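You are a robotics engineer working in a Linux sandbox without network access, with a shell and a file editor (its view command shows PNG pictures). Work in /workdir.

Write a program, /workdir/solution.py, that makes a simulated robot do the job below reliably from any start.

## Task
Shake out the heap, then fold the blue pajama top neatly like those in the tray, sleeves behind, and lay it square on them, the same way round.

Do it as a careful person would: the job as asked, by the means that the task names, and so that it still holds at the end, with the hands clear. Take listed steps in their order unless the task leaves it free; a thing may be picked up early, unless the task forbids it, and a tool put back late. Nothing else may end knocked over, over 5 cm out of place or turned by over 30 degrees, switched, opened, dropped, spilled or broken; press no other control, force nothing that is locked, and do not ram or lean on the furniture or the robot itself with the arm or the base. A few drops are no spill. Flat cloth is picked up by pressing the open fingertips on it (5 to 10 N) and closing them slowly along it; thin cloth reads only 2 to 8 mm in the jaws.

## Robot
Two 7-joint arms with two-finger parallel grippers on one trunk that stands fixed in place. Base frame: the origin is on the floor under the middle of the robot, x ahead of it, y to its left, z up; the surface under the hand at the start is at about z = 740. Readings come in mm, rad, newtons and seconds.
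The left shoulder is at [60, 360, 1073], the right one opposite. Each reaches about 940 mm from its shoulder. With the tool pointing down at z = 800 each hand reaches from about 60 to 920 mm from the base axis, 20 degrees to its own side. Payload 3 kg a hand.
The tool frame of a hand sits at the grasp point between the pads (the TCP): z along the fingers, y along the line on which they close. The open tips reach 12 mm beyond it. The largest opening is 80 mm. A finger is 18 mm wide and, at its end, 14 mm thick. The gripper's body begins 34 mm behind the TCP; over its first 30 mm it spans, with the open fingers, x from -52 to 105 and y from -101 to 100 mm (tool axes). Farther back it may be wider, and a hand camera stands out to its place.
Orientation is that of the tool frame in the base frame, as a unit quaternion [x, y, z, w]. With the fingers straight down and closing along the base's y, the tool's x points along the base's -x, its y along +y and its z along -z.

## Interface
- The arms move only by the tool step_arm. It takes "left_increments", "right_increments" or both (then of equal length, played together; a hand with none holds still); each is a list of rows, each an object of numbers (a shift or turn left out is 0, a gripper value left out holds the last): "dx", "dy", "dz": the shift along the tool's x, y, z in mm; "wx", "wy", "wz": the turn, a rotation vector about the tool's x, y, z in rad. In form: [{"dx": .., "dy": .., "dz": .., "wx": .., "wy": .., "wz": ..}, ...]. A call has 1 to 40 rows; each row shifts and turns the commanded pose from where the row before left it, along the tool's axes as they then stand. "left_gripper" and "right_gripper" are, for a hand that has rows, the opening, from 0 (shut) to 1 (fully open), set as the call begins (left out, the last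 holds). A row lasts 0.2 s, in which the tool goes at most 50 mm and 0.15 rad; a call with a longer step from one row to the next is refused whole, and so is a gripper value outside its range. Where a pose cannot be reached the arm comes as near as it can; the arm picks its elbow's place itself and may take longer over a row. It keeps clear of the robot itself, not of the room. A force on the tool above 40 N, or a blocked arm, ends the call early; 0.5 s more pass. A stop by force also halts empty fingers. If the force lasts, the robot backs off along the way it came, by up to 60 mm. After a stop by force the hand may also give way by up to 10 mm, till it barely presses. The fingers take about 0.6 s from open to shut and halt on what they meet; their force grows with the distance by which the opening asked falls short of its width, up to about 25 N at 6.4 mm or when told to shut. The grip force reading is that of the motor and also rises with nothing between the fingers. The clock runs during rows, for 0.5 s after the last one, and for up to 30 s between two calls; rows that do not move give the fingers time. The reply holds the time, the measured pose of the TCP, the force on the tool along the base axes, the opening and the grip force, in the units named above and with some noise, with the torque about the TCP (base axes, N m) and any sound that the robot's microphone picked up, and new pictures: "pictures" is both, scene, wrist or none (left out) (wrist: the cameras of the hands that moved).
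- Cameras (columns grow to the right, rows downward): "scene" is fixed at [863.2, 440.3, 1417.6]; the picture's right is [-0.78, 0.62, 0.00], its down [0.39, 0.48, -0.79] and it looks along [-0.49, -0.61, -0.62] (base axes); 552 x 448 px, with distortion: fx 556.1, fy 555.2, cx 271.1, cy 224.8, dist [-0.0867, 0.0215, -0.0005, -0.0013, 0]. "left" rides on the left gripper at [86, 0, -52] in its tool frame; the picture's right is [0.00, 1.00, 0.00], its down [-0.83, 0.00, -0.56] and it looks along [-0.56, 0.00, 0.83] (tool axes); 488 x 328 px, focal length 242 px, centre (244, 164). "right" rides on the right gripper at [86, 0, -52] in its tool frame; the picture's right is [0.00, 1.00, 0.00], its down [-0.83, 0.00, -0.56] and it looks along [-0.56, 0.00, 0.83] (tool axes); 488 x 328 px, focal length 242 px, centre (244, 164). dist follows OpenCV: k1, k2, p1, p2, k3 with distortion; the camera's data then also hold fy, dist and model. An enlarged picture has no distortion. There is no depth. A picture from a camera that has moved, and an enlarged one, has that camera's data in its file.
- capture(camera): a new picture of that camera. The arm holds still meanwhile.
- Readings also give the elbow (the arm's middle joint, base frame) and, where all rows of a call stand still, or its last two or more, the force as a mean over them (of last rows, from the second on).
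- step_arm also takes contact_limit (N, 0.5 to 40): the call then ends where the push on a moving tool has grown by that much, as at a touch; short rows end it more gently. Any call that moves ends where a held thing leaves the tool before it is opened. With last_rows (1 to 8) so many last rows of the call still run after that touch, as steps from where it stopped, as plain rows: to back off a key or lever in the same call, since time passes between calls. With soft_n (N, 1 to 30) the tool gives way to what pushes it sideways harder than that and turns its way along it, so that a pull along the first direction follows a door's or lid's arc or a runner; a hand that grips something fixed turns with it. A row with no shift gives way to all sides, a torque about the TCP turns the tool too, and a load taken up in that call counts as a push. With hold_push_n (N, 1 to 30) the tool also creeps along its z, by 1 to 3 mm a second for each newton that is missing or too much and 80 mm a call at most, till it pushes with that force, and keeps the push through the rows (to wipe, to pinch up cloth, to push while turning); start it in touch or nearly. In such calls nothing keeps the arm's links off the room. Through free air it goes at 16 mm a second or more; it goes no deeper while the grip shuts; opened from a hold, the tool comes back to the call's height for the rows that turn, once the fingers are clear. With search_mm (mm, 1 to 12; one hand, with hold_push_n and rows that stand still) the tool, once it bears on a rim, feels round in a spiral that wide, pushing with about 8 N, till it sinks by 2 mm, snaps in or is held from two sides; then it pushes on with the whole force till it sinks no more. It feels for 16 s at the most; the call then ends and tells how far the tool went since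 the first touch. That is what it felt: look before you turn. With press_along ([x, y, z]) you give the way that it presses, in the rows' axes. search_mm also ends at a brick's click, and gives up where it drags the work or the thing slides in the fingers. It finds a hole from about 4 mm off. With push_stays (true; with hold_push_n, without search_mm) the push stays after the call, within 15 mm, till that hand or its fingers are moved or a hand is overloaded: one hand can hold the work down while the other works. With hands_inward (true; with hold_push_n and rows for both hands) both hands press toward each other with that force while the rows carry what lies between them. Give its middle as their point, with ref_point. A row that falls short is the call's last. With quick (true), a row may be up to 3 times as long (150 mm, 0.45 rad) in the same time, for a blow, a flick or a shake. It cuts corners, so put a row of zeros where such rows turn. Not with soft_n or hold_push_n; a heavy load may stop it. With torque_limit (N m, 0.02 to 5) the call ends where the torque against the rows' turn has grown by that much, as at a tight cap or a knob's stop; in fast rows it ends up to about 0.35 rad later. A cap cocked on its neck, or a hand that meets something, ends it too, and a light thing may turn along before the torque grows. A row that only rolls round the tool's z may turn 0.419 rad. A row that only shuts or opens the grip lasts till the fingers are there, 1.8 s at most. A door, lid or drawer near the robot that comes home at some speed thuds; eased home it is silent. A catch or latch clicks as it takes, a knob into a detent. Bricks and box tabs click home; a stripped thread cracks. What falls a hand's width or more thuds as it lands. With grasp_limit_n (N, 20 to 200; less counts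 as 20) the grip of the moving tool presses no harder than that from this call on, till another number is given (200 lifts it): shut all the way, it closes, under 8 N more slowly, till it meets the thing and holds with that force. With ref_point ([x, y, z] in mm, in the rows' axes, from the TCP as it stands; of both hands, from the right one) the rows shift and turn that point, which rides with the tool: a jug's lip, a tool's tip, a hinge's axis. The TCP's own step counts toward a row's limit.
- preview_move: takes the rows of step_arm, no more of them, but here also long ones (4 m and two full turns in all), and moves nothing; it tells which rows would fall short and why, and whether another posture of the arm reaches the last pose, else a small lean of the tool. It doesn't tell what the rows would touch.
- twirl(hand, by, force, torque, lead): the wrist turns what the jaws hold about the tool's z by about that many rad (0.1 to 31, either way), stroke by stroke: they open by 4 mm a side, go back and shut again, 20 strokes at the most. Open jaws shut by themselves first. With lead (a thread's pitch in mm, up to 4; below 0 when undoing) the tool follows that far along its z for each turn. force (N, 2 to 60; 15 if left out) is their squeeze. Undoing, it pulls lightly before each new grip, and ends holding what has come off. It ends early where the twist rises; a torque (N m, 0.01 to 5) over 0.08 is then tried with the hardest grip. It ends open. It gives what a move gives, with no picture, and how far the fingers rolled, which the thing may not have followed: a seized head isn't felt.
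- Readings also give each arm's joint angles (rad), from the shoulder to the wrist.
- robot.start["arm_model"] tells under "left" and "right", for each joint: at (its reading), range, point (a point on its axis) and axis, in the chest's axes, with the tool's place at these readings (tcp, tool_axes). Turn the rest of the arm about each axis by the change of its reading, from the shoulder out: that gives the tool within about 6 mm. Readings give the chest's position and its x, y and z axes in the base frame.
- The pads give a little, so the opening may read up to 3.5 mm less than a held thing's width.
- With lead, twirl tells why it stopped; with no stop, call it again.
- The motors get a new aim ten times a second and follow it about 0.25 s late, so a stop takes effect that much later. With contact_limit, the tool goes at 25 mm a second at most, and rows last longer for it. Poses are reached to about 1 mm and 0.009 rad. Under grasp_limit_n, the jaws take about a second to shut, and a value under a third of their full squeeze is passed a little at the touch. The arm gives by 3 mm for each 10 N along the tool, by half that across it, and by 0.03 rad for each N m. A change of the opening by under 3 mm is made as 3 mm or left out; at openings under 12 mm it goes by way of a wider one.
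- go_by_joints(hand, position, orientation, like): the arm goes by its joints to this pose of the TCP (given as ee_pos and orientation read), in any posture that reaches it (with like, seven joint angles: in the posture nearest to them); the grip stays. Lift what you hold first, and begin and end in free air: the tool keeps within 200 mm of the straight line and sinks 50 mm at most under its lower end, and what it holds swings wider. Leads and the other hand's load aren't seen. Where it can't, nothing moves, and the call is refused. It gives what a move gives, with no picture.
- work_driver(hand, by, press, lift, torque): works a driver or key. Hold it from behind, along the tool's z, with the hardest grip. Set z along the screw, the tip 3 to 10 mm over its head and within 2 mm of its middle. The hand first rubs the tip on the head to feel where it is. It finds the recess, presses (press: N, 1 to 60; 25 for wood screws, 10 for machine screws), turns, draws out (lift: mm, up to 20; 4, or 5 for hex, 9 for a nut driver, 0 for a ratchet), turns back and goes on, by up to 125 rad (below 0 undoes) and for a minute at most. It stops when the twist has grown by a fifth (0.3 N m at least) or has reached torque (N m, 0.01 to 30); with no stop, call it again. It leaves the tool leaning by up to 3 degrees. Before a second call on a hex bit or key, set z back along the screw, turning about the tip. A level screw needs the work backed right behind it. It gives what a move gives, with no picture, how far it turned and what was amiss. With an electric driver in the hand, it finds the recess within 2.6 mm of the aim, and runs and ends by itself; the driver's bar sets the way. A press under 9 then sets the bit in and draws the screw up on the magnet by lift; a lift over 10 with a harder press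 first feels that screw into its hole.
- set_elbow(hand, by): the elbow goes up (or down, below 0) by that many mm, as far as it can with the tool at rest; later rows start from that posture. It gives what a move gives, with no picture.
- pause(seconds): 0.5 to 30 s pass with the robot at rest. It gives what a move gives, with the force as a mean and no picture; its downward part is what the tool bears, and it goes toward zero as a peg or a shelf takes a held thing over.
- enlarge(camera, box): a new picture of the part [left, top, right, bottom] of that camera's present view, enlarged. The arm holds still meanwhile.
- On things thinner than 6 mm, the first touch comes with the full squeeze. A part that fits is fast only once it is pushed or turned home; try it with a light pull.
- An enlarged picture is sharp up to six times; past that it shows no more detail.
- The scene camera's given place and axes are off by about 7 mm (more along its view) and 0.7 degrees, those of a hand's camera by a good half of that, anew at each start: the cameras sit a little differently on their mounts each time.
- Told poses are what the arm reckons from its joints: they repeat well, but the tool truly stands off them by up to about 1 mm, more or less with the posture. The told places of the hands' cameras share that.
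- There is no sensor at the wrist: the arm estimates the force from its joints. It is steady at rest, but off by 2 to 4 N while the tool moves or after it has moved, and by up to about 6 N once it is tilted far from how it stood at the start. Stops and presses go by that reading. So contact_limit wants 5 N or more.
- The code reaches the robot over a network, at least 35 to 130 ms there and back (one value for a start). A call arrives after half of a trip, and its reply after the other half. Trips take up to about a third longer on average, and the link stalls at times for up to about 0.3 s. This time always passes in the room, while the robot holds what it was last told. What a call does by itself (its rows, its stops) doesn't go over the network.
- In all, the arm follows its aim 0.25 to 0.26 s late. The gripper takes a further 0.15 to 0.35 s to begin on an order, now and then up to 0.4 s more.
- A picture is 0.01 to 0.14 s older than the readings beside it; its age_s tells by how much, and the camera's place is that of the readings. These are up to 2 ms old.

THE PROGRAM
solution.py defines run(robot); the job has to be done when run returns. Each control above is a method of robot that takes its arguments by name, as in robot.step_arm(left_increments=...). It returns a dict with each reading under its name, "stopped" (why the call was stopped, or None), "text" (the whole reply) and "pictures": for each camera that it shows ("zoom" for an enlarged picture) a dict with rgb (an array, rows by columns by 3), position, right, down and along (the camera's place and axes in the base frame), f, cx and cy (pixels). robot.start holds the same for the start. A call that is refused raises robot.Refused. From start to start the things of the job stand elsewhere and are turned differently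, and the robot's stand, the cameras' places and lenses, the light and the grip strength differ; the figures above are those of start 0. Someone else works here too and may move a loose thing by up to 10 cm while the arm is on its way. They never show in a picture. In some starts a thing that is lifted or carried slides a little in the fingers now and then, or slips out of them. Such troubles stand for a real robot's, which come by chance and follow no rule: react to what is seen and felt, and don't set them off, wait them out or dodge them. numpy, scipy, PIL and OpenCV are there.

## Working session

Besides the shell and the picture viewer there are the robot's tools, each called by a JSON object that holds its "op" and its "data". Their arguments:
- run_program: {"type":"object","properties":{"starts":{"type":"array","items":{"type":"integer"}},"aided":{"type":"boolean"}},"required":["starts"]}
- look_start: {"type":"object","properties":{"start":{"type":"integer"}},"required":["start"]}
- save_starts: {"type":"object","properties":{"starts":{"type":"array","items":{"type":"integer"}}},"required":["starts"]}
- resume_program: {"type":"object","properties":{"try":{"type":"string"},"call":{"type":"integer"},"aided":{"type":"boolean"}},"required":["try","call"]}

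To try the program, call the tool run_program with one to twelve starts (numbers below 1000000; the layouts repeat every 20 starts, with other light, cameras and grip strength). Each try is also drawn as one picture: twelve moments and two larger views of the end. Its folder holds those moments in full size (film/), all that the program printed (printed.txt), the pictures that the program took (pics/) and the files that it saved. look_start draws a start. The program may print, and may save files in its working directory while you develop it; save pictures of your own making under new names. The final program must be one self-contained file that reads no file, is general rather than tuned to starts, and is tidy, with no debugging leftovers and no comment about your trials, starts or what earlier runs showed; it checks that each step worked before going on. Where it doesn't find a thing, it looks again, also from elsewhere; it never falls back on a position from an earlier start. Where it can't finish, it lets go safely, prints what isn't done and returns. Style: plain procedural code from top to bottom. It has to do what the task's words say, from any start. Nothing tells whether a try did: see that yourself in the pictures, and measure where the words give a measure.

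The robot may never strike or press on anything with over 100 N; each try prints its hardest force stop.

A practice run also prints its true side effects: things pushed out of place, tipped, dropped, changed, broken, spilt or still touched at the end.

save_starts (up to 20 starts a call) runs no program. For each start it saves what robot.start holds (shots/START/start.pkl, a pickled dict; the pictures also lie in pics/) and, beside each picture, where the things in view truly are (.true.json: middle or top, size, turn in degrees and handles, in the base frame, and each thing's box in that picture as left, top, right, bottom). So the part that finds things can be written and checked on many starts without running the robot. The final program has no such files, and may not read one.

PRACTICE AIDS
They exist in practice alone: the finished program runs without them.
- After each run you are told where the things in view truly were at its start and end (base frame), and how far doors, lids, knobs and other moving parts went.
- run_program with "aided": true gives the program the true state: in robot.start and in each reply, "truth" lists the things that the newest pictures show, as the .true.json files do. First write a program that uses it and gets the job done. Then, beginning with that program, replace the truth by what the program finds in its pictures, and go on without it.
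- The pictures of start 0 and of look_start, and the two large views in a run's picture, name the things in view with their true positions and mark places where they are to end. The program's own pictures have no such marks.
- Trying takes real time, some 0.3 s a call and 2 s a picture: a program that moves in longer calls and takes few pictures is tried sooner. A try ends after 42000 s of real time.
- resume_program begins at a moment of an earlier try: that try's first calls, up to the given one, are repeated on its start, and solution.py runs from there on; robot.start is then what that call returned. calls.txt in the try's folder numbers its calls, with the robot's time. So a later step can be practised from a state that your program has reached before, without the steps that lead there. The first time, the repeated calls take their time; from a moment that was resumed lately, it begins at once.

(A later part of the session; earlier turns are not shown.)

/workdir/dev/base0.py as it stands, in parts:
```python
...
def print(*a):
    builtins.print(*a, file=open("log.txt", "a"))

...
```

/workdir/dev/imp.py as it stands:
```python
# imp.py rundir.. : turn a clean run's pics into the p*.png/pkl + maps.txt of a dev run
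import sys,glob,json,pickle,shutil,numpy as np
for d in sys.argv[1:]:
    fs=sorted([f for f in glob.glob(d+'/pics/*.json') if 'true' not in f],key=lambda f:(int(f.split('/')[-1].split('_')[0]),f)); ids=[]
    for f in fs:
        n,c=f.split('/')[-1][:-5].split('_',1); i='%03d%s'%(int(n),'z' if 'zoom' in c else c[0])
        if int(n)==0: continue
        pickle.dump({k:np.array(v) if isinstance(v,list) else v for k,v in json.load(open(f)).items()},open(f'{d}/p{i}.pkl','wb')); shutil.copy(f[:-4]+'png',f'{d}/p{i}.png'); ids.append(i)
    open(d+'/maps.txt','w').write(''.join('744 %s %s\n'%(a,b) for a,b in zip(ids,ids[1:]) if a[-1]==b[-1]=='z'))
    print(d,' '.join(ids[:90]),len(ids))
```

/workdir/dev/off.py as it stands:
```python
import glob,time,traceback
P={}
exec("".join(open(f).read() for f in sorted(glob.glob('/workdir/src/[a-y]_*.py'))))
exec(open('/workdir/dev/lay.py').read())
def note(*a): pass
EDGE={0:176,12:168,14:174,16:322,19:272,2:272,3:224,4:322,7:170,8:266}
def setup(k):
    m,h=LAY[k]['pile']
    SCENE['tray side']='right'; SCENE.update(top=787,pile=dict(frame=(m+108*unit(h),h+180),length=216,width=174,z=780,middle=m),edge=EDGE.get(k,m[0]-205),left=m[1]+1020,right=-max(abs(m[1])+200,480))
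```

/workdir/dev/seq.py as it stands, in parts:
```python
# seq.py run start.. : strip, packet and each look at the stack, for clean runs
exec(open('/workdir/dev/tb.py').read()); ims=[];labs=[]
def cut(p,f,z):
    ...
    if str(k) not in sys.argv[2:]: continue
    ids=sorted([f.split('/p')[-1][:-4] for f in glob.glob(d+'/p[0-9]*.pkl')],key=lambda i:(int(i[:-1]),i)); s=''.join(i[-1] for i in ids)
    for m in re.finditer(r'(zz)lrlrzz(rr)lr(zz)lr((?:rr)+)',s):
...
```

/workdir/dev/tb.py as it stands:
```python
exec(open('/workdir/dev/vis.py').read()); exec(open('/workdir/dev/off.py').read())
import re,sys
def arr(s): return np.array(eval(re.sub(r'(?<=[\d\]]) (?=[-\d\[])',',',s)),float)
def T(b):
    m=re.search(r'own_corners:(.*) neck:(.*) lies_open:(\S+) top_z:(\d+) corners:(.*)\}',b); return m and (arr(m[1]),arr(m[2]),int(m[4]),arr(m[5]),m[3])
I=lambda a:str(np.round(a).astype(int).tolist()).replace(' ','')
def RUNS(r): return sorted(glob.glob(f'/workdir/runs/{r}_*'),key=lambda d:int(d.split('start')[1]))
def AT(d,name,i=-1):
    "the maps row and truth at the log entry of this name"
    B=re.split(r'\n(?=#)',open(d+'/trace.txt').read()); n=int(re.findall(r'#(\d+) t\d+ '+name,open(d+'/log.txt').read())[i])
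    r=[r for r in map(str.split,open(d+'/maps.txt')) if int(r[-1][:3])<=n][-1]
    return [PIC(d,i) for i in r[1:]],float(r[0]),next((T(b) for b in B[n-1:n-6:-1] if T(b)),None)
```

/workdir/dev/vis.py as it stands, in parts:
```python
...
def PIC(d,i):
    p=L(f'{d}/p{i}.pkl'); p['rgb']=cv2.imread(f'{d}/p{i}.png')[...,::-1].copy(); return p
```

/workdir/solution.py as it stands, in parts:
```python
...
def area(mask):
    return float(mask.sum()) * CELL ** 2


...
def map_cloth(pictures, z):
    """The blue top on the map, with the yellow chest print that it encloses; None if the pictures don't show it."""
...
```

View /tmp/m.png

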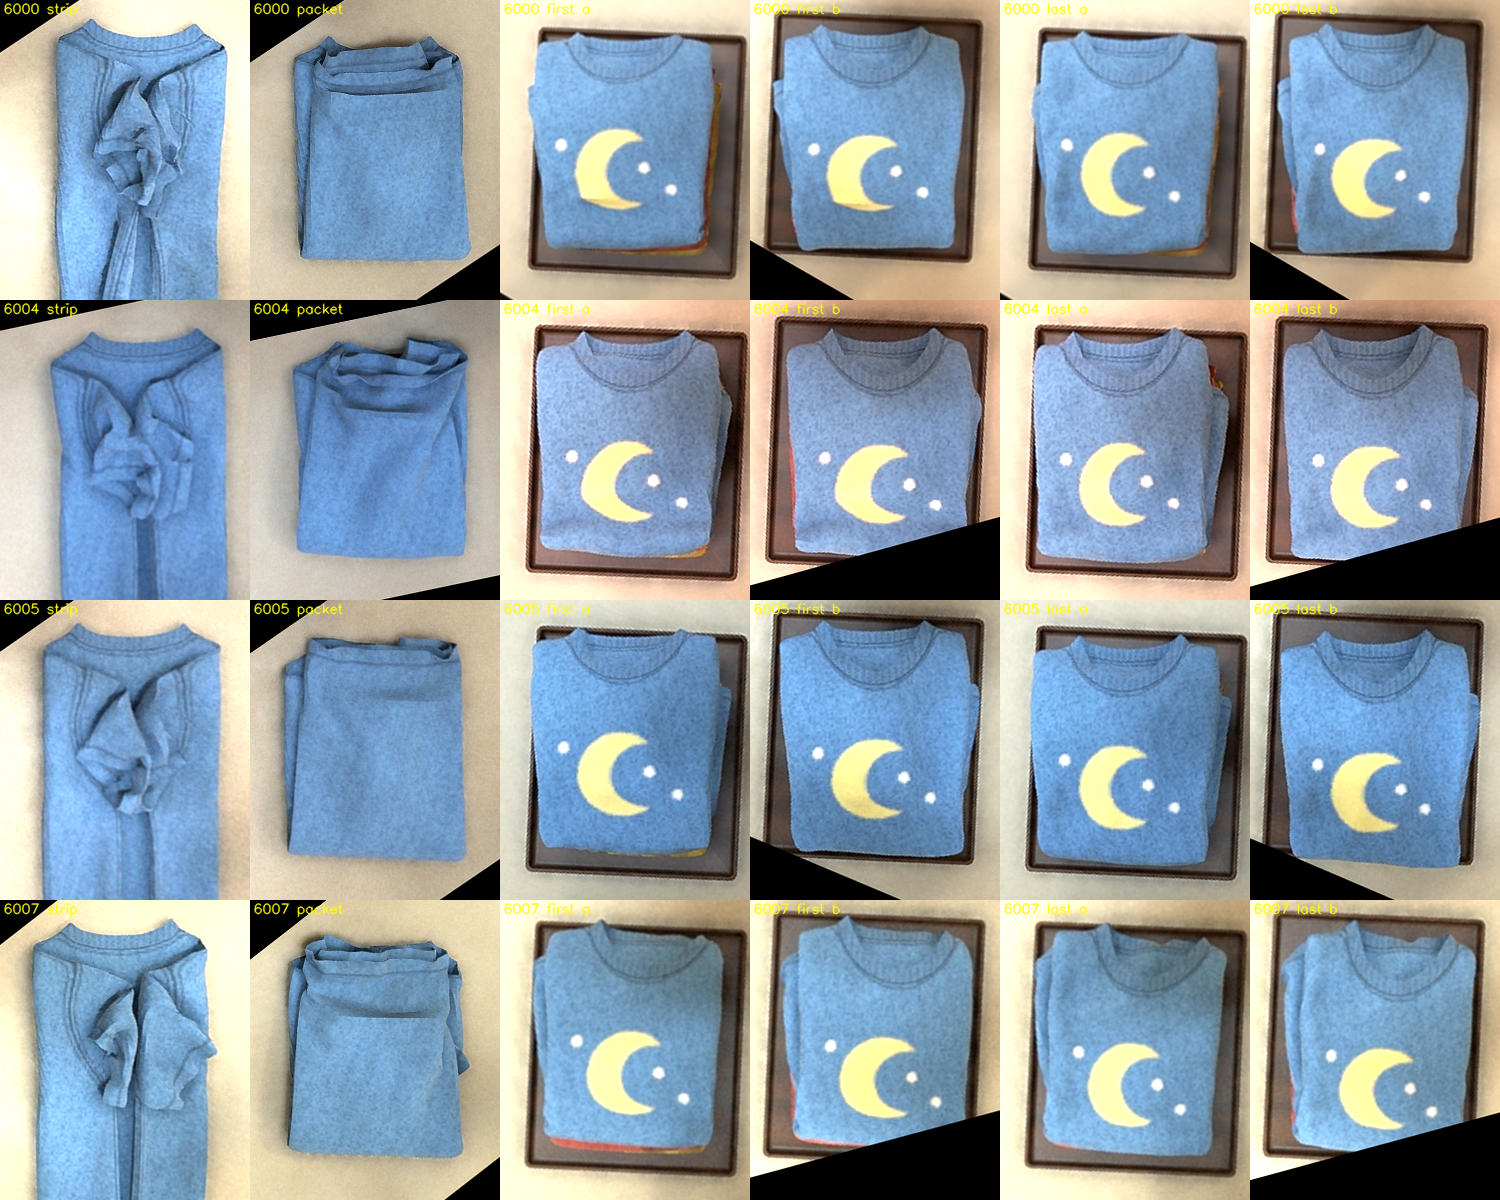

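{"op": "run_program", "data": {"starts": [6012,6013,6014,6015,6016,6017,6018,6019,6021,6028,6033,6039]}}

```text
start 6012: the program ran to its end; ended at 269 s after 175 calls; force stops 0; side effects: none; picture: runs/034_start6012/film.png
truly, at the start (base frame, mm): blue pajama top middle [630.0, 3.0, 772.0], its own corners (two of the hem, then the upper outer ends) [[556.0, 32.0, 741.0], [625.0, 9.0, 741.0], [633.0, -107.0, 741.0], [612.0, 96.0, 741.0]], the middle of its top edge [696.0, -53.0, 745.0], 21% lying open; folded red pajama top middle [376.0, -413.0, 776.0], turned -65.0 degrees; folded yellow pajama top middle [379.0, -423.0, 755.0], turned -67.0 degrees; valet tray middle [377.0, -418.0, 747.0], turned -66.0 degrees
truly, at the end (base frame, mm): blue pajama top middle [366.0, -422.0, 801.0], its own corners (two of the hem, then the upper outer ends) [[434.0, -341.0, 794.0], [457.0, -416.0, 794.0], [427.0, -471.0, 800.0], [376.0, -394.0, 806.0]], the middle of its top edge [463.0, -381.0, 789.0], 26% lying open
The top is folded and lies on the pile.

start 6013: the program ran to its end; ended at 270 s after 170 calls; force stops 0; side effects: none; picture: runs/034_start6013/film.png
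truly, at the start (base frame, mm): blue pajama top middle [656.0, -139.0, 772.0], its own corners (two of the hem, then the upper outer ends) [[577.0, -146.0, 741.0], [649.0, -135.0, 741.0], [709.0, -235.0, 741.0], [598.0, -64.0, 741.0]], the middle of its top edge [740.0, -159.0, 745.0], 20% lying open; folded red pajama top middle [455.0, -400.0, 776.0], turned -85.0 degrees; folded yellow pajama top middle [457.0, -406.0, 755.0], turned -88.0 degrees; valet tray middle [454.0, -405.0, 747.0], turned -86.0 degrees
truly, at the end (base frame, mm): blue pajama top middle [449.0, -402.0, 799.0], its own corners (two of the hem, then the upper outer ends) [[552.0, -365.0, 795.0], [531.0, -414.0, 807.0], [481.0, -456.0, 798.0], [459.0, -371.0, 799.0]], the middle of its top edge [552.0, -398.0, 798.0], 26% lying open; folded red pajama top middle [455.0, -400.0, 776.0], turned -85.0 degrees
The top is folded and lies on the pile.

start 6014: the program ran to its end; ended at 261 s after 171 calls; force stops 0; side effects: none; picture: runs/034_start6014/film.png
truly, at the start (base frame, mm): blue pajama top middle [656.0, -23.0, 772.0], its own corners (two of the hem, then the upper outer ends) [[579.0, -6.0, 741.0], [651.0, -18.0, 741.0], [677.0, -131.0, 741.0], [624.0, 66.0, 741.0]], the middle of its top edge [731.0, -68.0, 745.0], 21% lying open; folded red pajama top middle [404.0, -434.0, 776.0], turned -116.0 degrees; folded yellow pajama top middle [398.0, -436.0, 755.0], turned -119.0 degrees; valet tray middle [401.0, -438.0, 747.0], turned -117.0 degrees
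truly, at the end (base frame, mm): blue pajama top middle [402.0, -438.0, 801.0], its own corners (two of the hem, then the upper outer ends) [[495.0, -452.0, 790.0], [465.0, -495.0, 792.0], [399.0, -485.0, 802.0], [420.0, -411.0, 807.0]], the middle of its top edge [494.0, -470.0, 788.0], 25% lying open
The top is folded and lies on the pile.

start 6015: the program ran to its end; ended at 249 s after 162 calls; force stops 0; side effects: none; picture: runs/034_start6015/film.png
truly, at the start (base frame, mm): blue pajama top middle [686.0, 126.0, 772.0], its own corners (two of the hem, then the upper outer ends) [[608.0, 116.0, 741.0], [679.0, 129.0, 741.0], [741.0, 30.0, 741.0], [627.0, 199.0, 741.0]], the middle of its top edge [772.0, 108.0, 745.0], 21% lying open; folded red pajama top middle [511.0, -288.0, 776.0], turned -112.0 degrees; valet tray middle [508.0, -292.0, 747.0], turned -113.0 degrees
truly, at the end (base frame, mm): blue pajama top middle [504.0, -292.0, 801.0], its own corners (two of the hem, then the upper outer ends) [[588.0, -294.0, 794.0], [549.0, -352.0, 792.0], [527.0, -331.0, 798.0], [531.0, -275.0, 800.0]], the middle of its top edge [611.0, -343.0, 787.0], 27% lying open; folded red pajama top middle [511.0, -288.0, 776.0], turned -112.0 degrees; folded yellow pajama top middle [505.0, -291.0, 755.0], turned -115.0 degrees; valet tray middle [508.0, -292.0, 747.0], turned -113.0 degrees
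The top is folded and lies on the pile.

start 6016: the program ran to its end; ended at 257 s after 165 calls; force stops 0; side effects: none; picture: runs/034_start6016/film.png
truly, at the start (base frame, mm): blue pajama top middle [710.0, 20.0, 772.0], its own corners (two of the hem, then the upper outer ends) [[634.0, 44.0, 741.0], [705.0, 26.0, 741.0], [721.0, -89.0, 741.0], [686.0, 112.0, 741.0]], the middle of its top edge [781.0, -31.0, 745.0], 21% lying open; folded red pajama top middle [547.0, -437.0, 776.0], turned -71.0 degrees; folded yellow pajama top middle [549.0, -442.0, 755.0], turned -74.0 degrees; valet tray middle [547.0, -442.0, 747.0], turned -73.0 degrees
truly, at the end (base frame, mm): blue pajama top middle [536.0, -444.0, 800.0], its own corners (two of the hem, then the upper outer ends) [[614.0, -374.0, 789.0], [645.0, -471.0, 792.0], [554.0, -479.0, 795.0], [561.0, -394.0, 796.0]], the middle of its top edge [646.0, -412.0, 788.0], 26% lying open
The top is folded and lies on the pile.

start 6017: the program ran to its end; ended at 254 s after 179 calls; force stops 0; side effects: none; picture: runs/034_start6017/film.png
truly, at the start (base frame, mm): blue pajama top middle [641.0, 15.0, 772.0], its own corners (two of the hem, then the upper outer ends) [[565.0, -7.0, 741.0], [634.0, 17.0, 741.0], [711.0, -71.0, 741.0], [570.0, 78.0, 741.0]], the middle of its top edge [728.0, 11.0, 745.0], 21% lying open; folded red pajama top middle [461.0, -246.0, 776.0], turned -91.0 degrees; folded yellow pajama top middle [459.0, -257.0, 755.0], turned -94.0 degrees; valet tray middle [459.0, -251.0, 747.0], turned -92.0 degrees
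truly, at the end (base frame, mm): blue pajama top middle [452.0, -250.0, 800.0], its own corners (two of the hem, then the upper outer ends) [[550.0, -224.0, 795.0], [543.0, -278.0, 798.0], [465.0, -279.0, 800.0], [468.0, -216.0, 798.0]], the middle of its top edge [565.0, -271.0, 788.0], 25% lying open; folded red pajama top middle [461.0, -246.0, 776.0], turned -91.0 degrees; folded yellow pajama top middle [459.0, -257.0, 755.0], turned -94.0 degrees; valet tray middle [459.0, -251.0, 747.0], turned -92.0 degrees
The top is folded and lies on the pile.

start 6018: the program ran to its end; ended at 267 s after 168 calls; force stops 0; side effects: none; picture: runs/034_start6018/film.png
truly, at the start (base frame, mm): blue pajama top middle [707.0, -31.0, 772.0], its own corners (two of the hem, then the upper outer ends) [[630.0, -12.0, 741.0], [701.0, -26.0, 741.0], [724.0, -140.0, 741.0], [677.0, 59.0, 741.0]], the middle of its top edge [780.0, -78.0, 745.0], 20% lying open; folded red pajama top middle [420.0, -304.0, 776.0], turned -92.0 degrees; folded yellow pajama top middle [418.0, -315.0, 755.0], turned -94.0 degrees; valet tray middle [419.0, -309.0, 747.0], turned -93.0 degrees
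truly, at the end (base frame, mm): blue pajama top middle [416.0, -307.0, 800.0], its own corners (two of the hem, then the upper outer ends) [[511.0, -259.0, 791.0], [523.0, -346.0, 790.0], [421.0, -349.0, 795.0], [425.0, -268.0, 805.0]], the middle of its top edge [525.0, -333.0, 791.0], 28% lying open; folded red pajama top middle [420.0, -304.0, 776.0], turned -92.0 degrees; folded yellow pajama top middle [418.0, -315.0, 755.0], turned -94.0 degrees
The top is folded and lies on the pile.

start 6019: the program ran to its end; ended at 280 s after 183 calls; force stops 0; side effects: none; picture: runs/034_start6019/film.png
truly, at the start (base frame, mm): blue pajama top middle [745.0, 177.0, 772.0], its own corners (two of the hem, then the upper outer ends) [[670.0, 205.0, 741.0], [740.0, 183.0, 741.0], [750.0, 67.0, 741.0], [726.0, 270.0, 741.0]], the middle of its top edge [812.0, 122.0, 745.0], 21% lying open; folded red pajama top middle [478.0, -188.0, 776.0], turned -86.0 degrees; folded yellow pajama top middle [480.0, -195.0, 755.0], turned -89.0 degrees; valet tray middle [477.0, -193.0, 747.0], turned -87.0 degrees
truly, at the end (base frame, mm): blue pajama top middle [461.0, -192.0, 801.0], its own corners (two of the hem, then the upper outer ends) [[543.0, -168.0, 792.0], [551.0, -229.0, 794.0], [486.0, -209.0, 806.0], [478.0, -149.0, 811.0]], the middle of its top edge [573.0, -190.0, 788.0], 26% lying open; folded red pajama top middle [478.0, -188.0, 776.0], turned -86.0 degrees; folded yellow pajama top middle [480.0, -195.0, 755.0], turned -89.0 degrees; valet tray middle [477.0, -193.0, 747.0], turned -87.0 degrees
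The top is folded and lies on the pile.

start 6021: the program ran to its end; ended at 251 s after 174 calls; force stops 0; side effects: none; picture: runs/034_start6021/film.png
truly, at the start (base frame, mm): blue pajama top middle [662.0, 170.0, 772.0], its own corners (two of the hem, then the upper outer ends) [[583.0, 176.0, 741.0], [656.0, 174.0, 741.0], [697.0, 65.0, 741.0], [619.0, 254.0, 741.0]], the middle of its top edge [742.0, 135.0, 745.0], 20% lying open; folded red pajama top middle [434.0, -210.0, 776.0], turned -86.0 degrees; folded yellow pajama top middle [436.0, -217.0, 755.0], turned -89.0 degrees; valet tray middle [433.0, -215.0, 747.0], turned -88.0 degrees
truly, at the end (base frame, mm): blue pajama top middle [428.0, -209.0, 801.0], its own corners (two of the hem, then the upper outer ends) [[504.0, -162.0, 792.0], [506.0, -249.0, 792.0], [461.0, -242.0, 805.0], [455.0, -162.0, 811.0]], the middle of its top edge [539.0, -202.0, 789.0], 27% lying open; folded red pajama top middle [434.0, -210.0, 776.0], turned -86.0 degrees; folded yellow pajama top middle [436.0, -217.0, 755.0], turned -89.0 degrees
The top is folded and lies on the pile.

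start 6028: the program ran to its end; ended at 304 s after 234 calls; force stops 0; side effects: none; picture: runs/034_start6028/film.png
truly, at the start (base frame, mm): blue pajama top middle [704.0, -213.0, 772.0], its own corners (two of the hem, then the upper outer ends) [[625.0, -205.0, 741.0], [698.0, -209.0, 741.0], [738.0, -319.0, 741.0], [662.0, -129.0, 741.0]], the middle of its top edge [784.0, -249.0, 745.0], 21% lying open; folded red pajama top middle [476.0, -488.0, 776.0], turned -92.0 degrees; folded yellow pajama top middle [475.0, -499.0, 755.0], turned -94.0 degrees; valet tray middle [475.0, -493.0, 747.0], turned -93.0 degrees
truly, at the end (base frame, mm): blue pajama top middle [472.0, -490.0, 801.0], its own corners (two of the hem, then the upper outer ends) [[565.0, -460.0, 788.0], [536.0, -537.0, 788.0], [482.0, -534.0, 807.0], [477.0, -455.0, 800.0]], the middle of its top edge [583.0, -499.0, 796.0], 25% lying open
The top is folded and lies on the pile.

start 6033: the program ran to its end; ended at 269 s after 174 calls; force stops 0; side effects: none; picture: runs/034_start6033/film.png
truly, at the start (base frame, mm): blue pajama top middle [656.0, -139.0, 772.0], its own corners (two of the hem, then the upper outer ends) [[577.0, -146.0, 741.0], [649.0, -135.0, 741.0], [709.0, -235.0, 741.0], [598.0, -64.0, 741.0]], the middle of its top edge [740.0, -159.0, 745.0], 20% lying open; folded red pajama top middle [455.0, -400.0, 776.0], turned -85.0 degrees; folded yellow pajama top middle [457.0, -406.0, 755.0], turned -88.0 degrees; valet tray middle [454.0, -405.0, 747.0], turned -86.0 degrees
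truly, at the end (base frame, mm): blue pajama top middle [445.0, -404.0, 800.0], its own corners (two of the hem, then the upper outer ends) [[534.0, -362.0, 791.0], [533.0, -423.0, 796.0], [465.0, -460.0, 802.0], [460.0, -386.0, 805.0]], the middle of its top edge [539.0, -407.0, 788.0], 27% lying open; folded red pajama top middle [455.0, -400.0, 776.0], turned -85.0 degrees
The top is folded and lies on the pile.

start 6039: the program ran to its end; ended at 279 s after 191 calls; force stops 0; side effects: none; picture: runs/034_start6039/film.png
truly, at the start (base frame, mm): blue pajama top middle [745.0, 177.0, 772.0], its own corners (two of the hem, then the upper outer ends) [[670.0, 205.0, 741.0], [740.0, 183.0, 741.0], [750.0, 67.0, 741.0], [726.0, 270.0, 741.0]], the middle of its top edge [812.0, 122.0, 745.0], 21% lying open; folded red pajama top middle [478.0, -188.0, 776.0], turned -86.0 degrees; folded yellow pajama top middle [480.0, -195.0, 755.0], turned -89.0 degrees; valet tray middle [477.0, -194.0, 747.0], turned -87.0 degrees
truly, at the end (base frame, mm): blue pajama top middle [473.0, -190.0, 800.0], its own corners (two of the hem, then the upper outer ends) [[568.0, -155.0, 792.0], [551.0, -213.0, 793.0], [507.0, -236.0, 802.0], [484.0, -146.0, 806.0]], the middle of its top edge [586.0, -184.0, 788.0], 26% lying open; folded red pajama top middle [478.0, -188.0, 776.0], turned -86.0 degrees; folded yellow pajama top middle [480.0, -195.0, 755.0], turned -89.0 degrees; valet tray middle [477.0, -193.0, 747.0], turned -87.0 degrees
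The top is folded and lies on the pile.
```

```bash
cd /workdir && python3 dev/fin.py 034 | cut -c1-200 && python3 dev/imp.py runs/034_* >/dev/null && python3 dev/cl.py 034 | cut -c1-260; grep -il "left the tool\|thud\|stopped" runs/03[34]_*/calls.txt | head; sed -n 1,6p runs/034_start6012/calls.txt
```

```text
6012 223x181 box[226,188] excess 4 fill 0.94 turn 4 print 3300 edges[-11,-2,6,4]
6013 218x173 box[220,185] excess 7 fill 0.97 turn -0 print 3236 edges[-5,-9,-3,5]
6014 219x176 box[221,188] excess 6 fill 0.95 turn 2 print 3112 edges[8,-5,-15,3]
6015 237x169 box[240,182] excess 6 fill 0.98 turn -1 print 3464 edges[8,-16,3,9]
6016 232x166 box[234,187] excess 10 fill 0.96 turn 1 print 3624 edges[-3,-1,8,-2]
6017 232x164 box[234,187] excess 13 fill 0.98 turn 2 print 3268 edges[4,-2,-1,-1]
6018 230x196 box[233,208] excess 6 fill 0.93 turn 1 print 3608 edges[11,4,-7,15]
6019 232x170 box[234,182] excess 6 fill 0.96 turn -4 print 3108 edges[-6,-12,12,8]
6021 239x176 box[244,193] excess 9 fill 0.96 turn 4 print 3372 edges[6,15,4,-10]
6028 228x167 box[232,179] excess 7 fill 0.97 turn -2 print 3596 edges[5,-14,-4,5]
6033 229x181 box[232,197] excess 9 fill 0.95 turn 3 print 3692 edges[-4,-4,11,9]
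6039 231x166 box[234,184] excess 9 fill 0.98 turn 3 print 3472 edges[8,1,-4,-5]

6012 pile 215x174 z781 table 216x176 =216x181/4 p1[-4,10,-3,-1] =217x182/5 p1[-19,6,11,1] =223x181/4 p4[-5,2,3,0]
6013 pile 216x173 z778 table 220x163 =217x172/9 p2[-5,-9,-4,7] =216x173/7 p2[-17,-8,9,9] =218x173/7 p4[-4,-2,-3,4]
6014 pile 215x174 z780 table 208x168 =211x174/6 p-4[1,-12,-12,13] =208x177/7 p-4[-6,-9,-2,16] =219x176/6 p-5[4,-1,-9,2]
6015 pile 217x175 z781 table 214x164 =225x168/8 p-7[9,-9,-12,5] =237x169/7 p-6[9,-11,3,8]
6016 pile 216x175 z780 table 224x170 =224x173/8 p-8[-5,7,5,-5] =224x169/13 p-5[-21,12,15,-6] =232x166/10 p-5[2,0,4,0]
6017 pile 216x174 z781 table 215x169 =224x164/13 p8[2,2,-6,-2] =226x166/12 p6[-6,0,4,-2] =232x164/12 p8[4,0,0,0]
6018 pile 214x173 z786 table 217x184 =223x192/7 p10[8,7,-10,14] =224x196/7 p9[-2,7,1,16] =227x195/5 p8[8,5,-6,14]
6019 pile 216x174 z777 table 214x163 =227x169/7 p-8[6,-9,-4,6] =234x170/7 p-5[-2,-3,11,6]
6021 pile 214x173 z784 table 208x162 =226x175/10 p-6[9,7,-7,-2] =239x175/9 p-5[7,8,6,-2]
6028 pile 214x172 z785 table 213x157 =216x164/13 p-4[6,-15,-11,17] =220x166/13 p-6[-3,-13,7,21] =225x165/7 p-7[6,-9,-2,3]
6033 pile 213x173 z787 table 214x183 =218x178/11 p3[-1,5,3,4] =218x180/9 p2[-18,3,13,10] =229x180/7 p1[5,5,3,3]
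6039 pile 216x174 z779 table 209x166 =222x170/9 p-2[7,7,-9,-6] =227x171/8 p-0[3,8,0,-7] =231x167/9 p-1[7,1,-2,-3]
1 1.7 s step_arm
2 3.2 s step_arm
3 4.4 s step_arm
4 4.4 s capture
5 5.8 s step_arm
6 5.9 s capture
```

View /workdir/dev/fin_034.png

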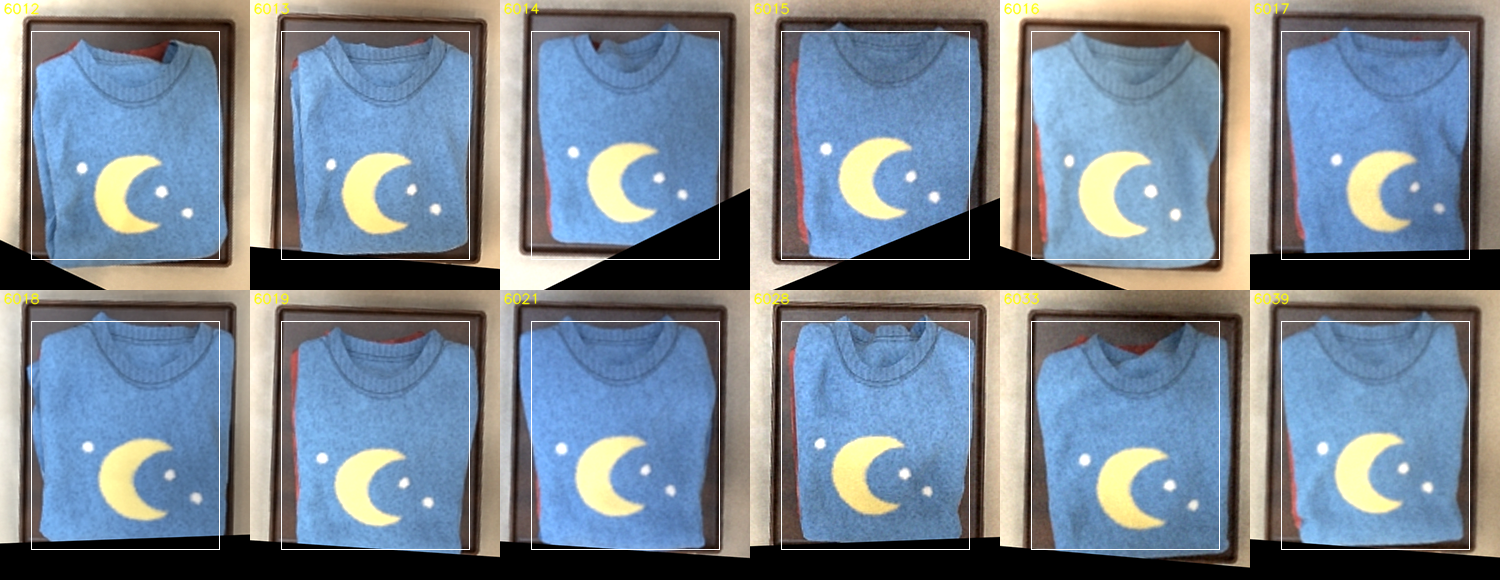

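```bash
cd /workdir && cat > /tmp/t.py <<'EOF'
exec(open('/workdir/dev/tb.py').read())
for d in RUNS('033')+RUNS('034'):
    ids=sorted([f.split('/p')[-1][:-4] for f in glob.glob(d+'/p[0-9]*.pkl')],key=lambda i:(int(i[:-1]),i)); s=''.join(i[-1] for i in ids)
    C=[l.split() for l in open(d+'/calls.txt')]; t=np.array([float(c[1]) for c in C]); dt=np.diff(t)
    n=int(((dt[1:]>5.1)&(dt[1:]<6.2)&(dt[:-1]<1.5)&(dt[:-1]>1.0)).sum())
    looks=[map_cloth([PIC(d,i) for i in ids[m.start():m.end()]],744) for m in re.finditer('zz',s)]
    print(d[-4:],s.replace('lrzz','L').replace('lr','p'),'pinches',n,[int(area(c['mask'])/1000) for c in looks])
EOF
python3 /tmp/t.py; cmp solution.py dev/solution_033.py && cmp solution.py runs/034_start6039/solution.py && echo same
```

```text
6000 rrrlLpLpLpLpLpLrrLprrrrrr pinches 4 [26, 89, 132, 101, 60, 30, 30]
6001 rrrlLpLpLpLpLpLrrLprrrrrr pinches 3 [28, 93, 137, 106, 69, 34, 34]
6002 rrrlLpLpLpLpLpLrrLprrrrrr pinches 4 [28, 91, 136, 103, 68, 35, 35]
6003 rrrlLpLpLpLpLpLrrLprrrrrr pinches 2 [28, 94, 137, 104, 68, 33, 33]
6004 rrrlLpLpLpLpLpLrrLprrrrrr pinches 4 [26, 92, 137, 100, 64, 32, 31]
6005 rrrlLpLpLpLpLpLrrLprrrr pinches 4 [28, 95, 141, 109, 72, 36, 36]
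6006 rrrlLpLpLpLpLpLrrLprrrrrr pinches 2 [29, 94, 140, 112, 74, 39, 39]
6007 rrrlLpLpLpLpLpLrrLprrrrrr pinches 3 [28, 92, 137, 104, 68, 34, 34]
6008 rrrlpLpLpLpLpLpLrrLprrrrrr pinches 5 [28, 92, 136, 104, 67, 33, 34]
6009 rrrlLpLpLpLpLpLrrLprrrrrr pinches 4 [29, 96, 142, 108, 71, 37, 36]
6010 rrrlLpLpLpLpLpLrrLprrrr pinches 2 [27, 94, 135, 104, 68, 33, 33]
6011 rrrlLpLpLpLpLpLrrLprrrrrr pinches 3 [29, 93, 139, 105, 69, 35, 35]
6012 rrrlLpLpLpLpLpLrrLprrrrrr pinches 2 [29, 93, 139, 106, 69, 36, 36]
6013 rrrlLpLpLpLpLpLrrLprrrrrr pinches 3 [27, 93, 134, 104, 64, 34, 34]
6014 rrrlLpLpLpLpLpLrrLprrrrrr pinches 2 [27, 87, 133, 103, 66, 33, 33]
6015 rrrlLpLpLpLpLpLrrLprrrr pinches 4 [29, 97, 139, 106, 66, 34, 34]
6016 rrrlLpLpLpLpLpLrrLprrrrrr pinches 2 [28, 91, 138, 107, 69, 35, 35]
6017 rrrlLpLpLpLpLpLrrLprrrrrr pinches 2 [29, 95, 141, 103, 69, 35, 35]
6018 rrrlLpLpLpLpLpLrrLprrrrrr pinches 1 [29, 94, 141, 107, 73, 37, 37]
6019 rrrlLpLpLpLpLpLrrLprrrr pinches 3 [30, 94, 137, 102, 67, 33, 33]
6021 rrrlLpLpLpLpLpLrrLprrrr pinches 2 [28, 91, 136, 105, 68, 32, 32]
6028 rrrlpLpLpLpLpLpLrrLprrrrrr pinches 3 [28, 91, 136, 101, 63, 32, 32]
6033 rrrlLpLpLpLpLpLrrLprrrrrr pinches 3 [29, 96, 141, 106, 72, 38, 38]
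6039 rrrlLpLpLpLpLpLrrLprrrrrr pinches 1 [30, 94, 138, 104, 69, 33, 33]
same
```

View /workdir/runs/034_start6028/film.png

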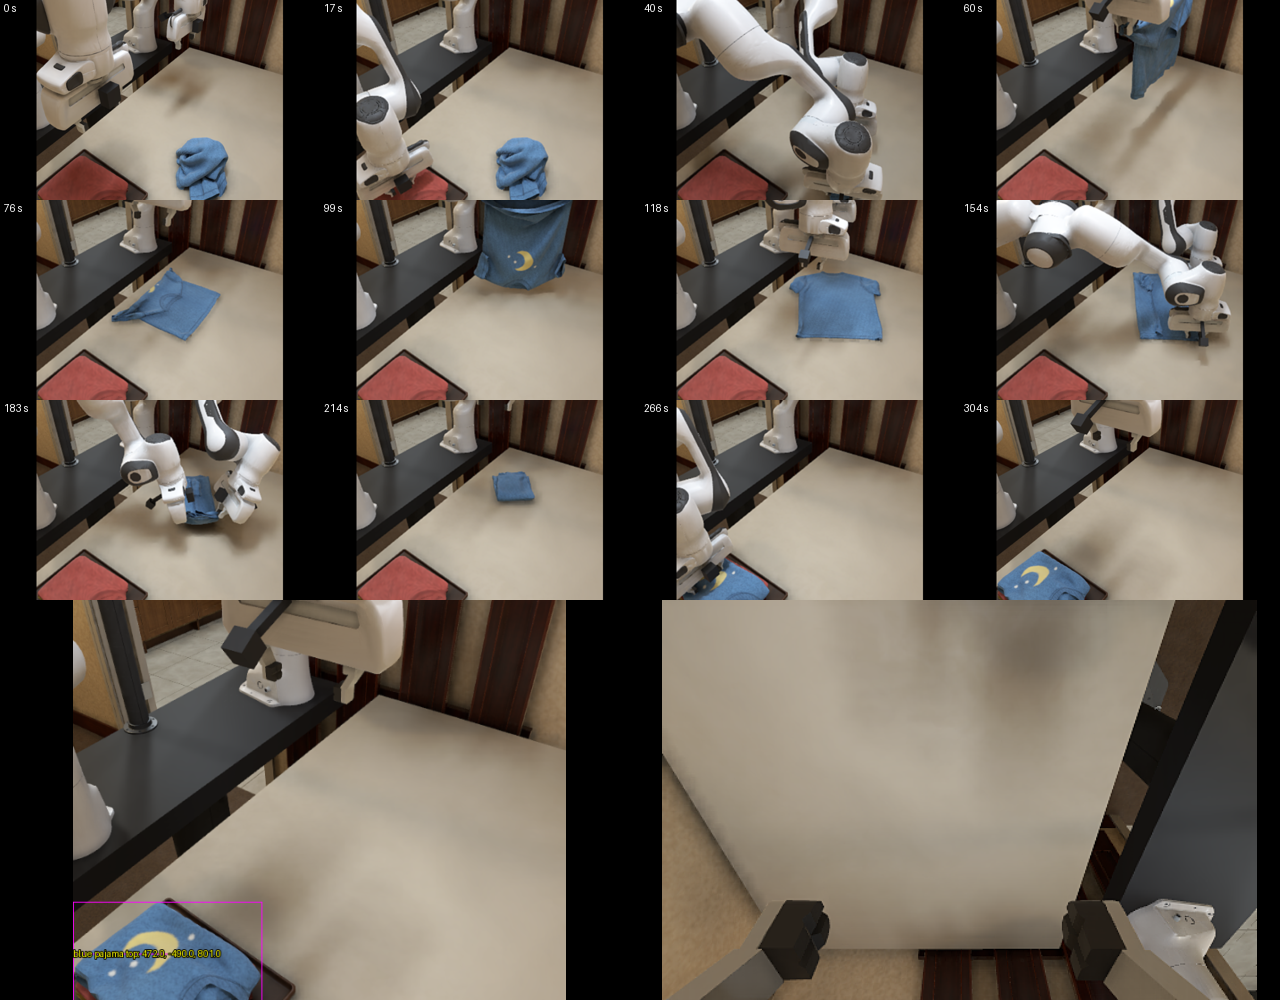

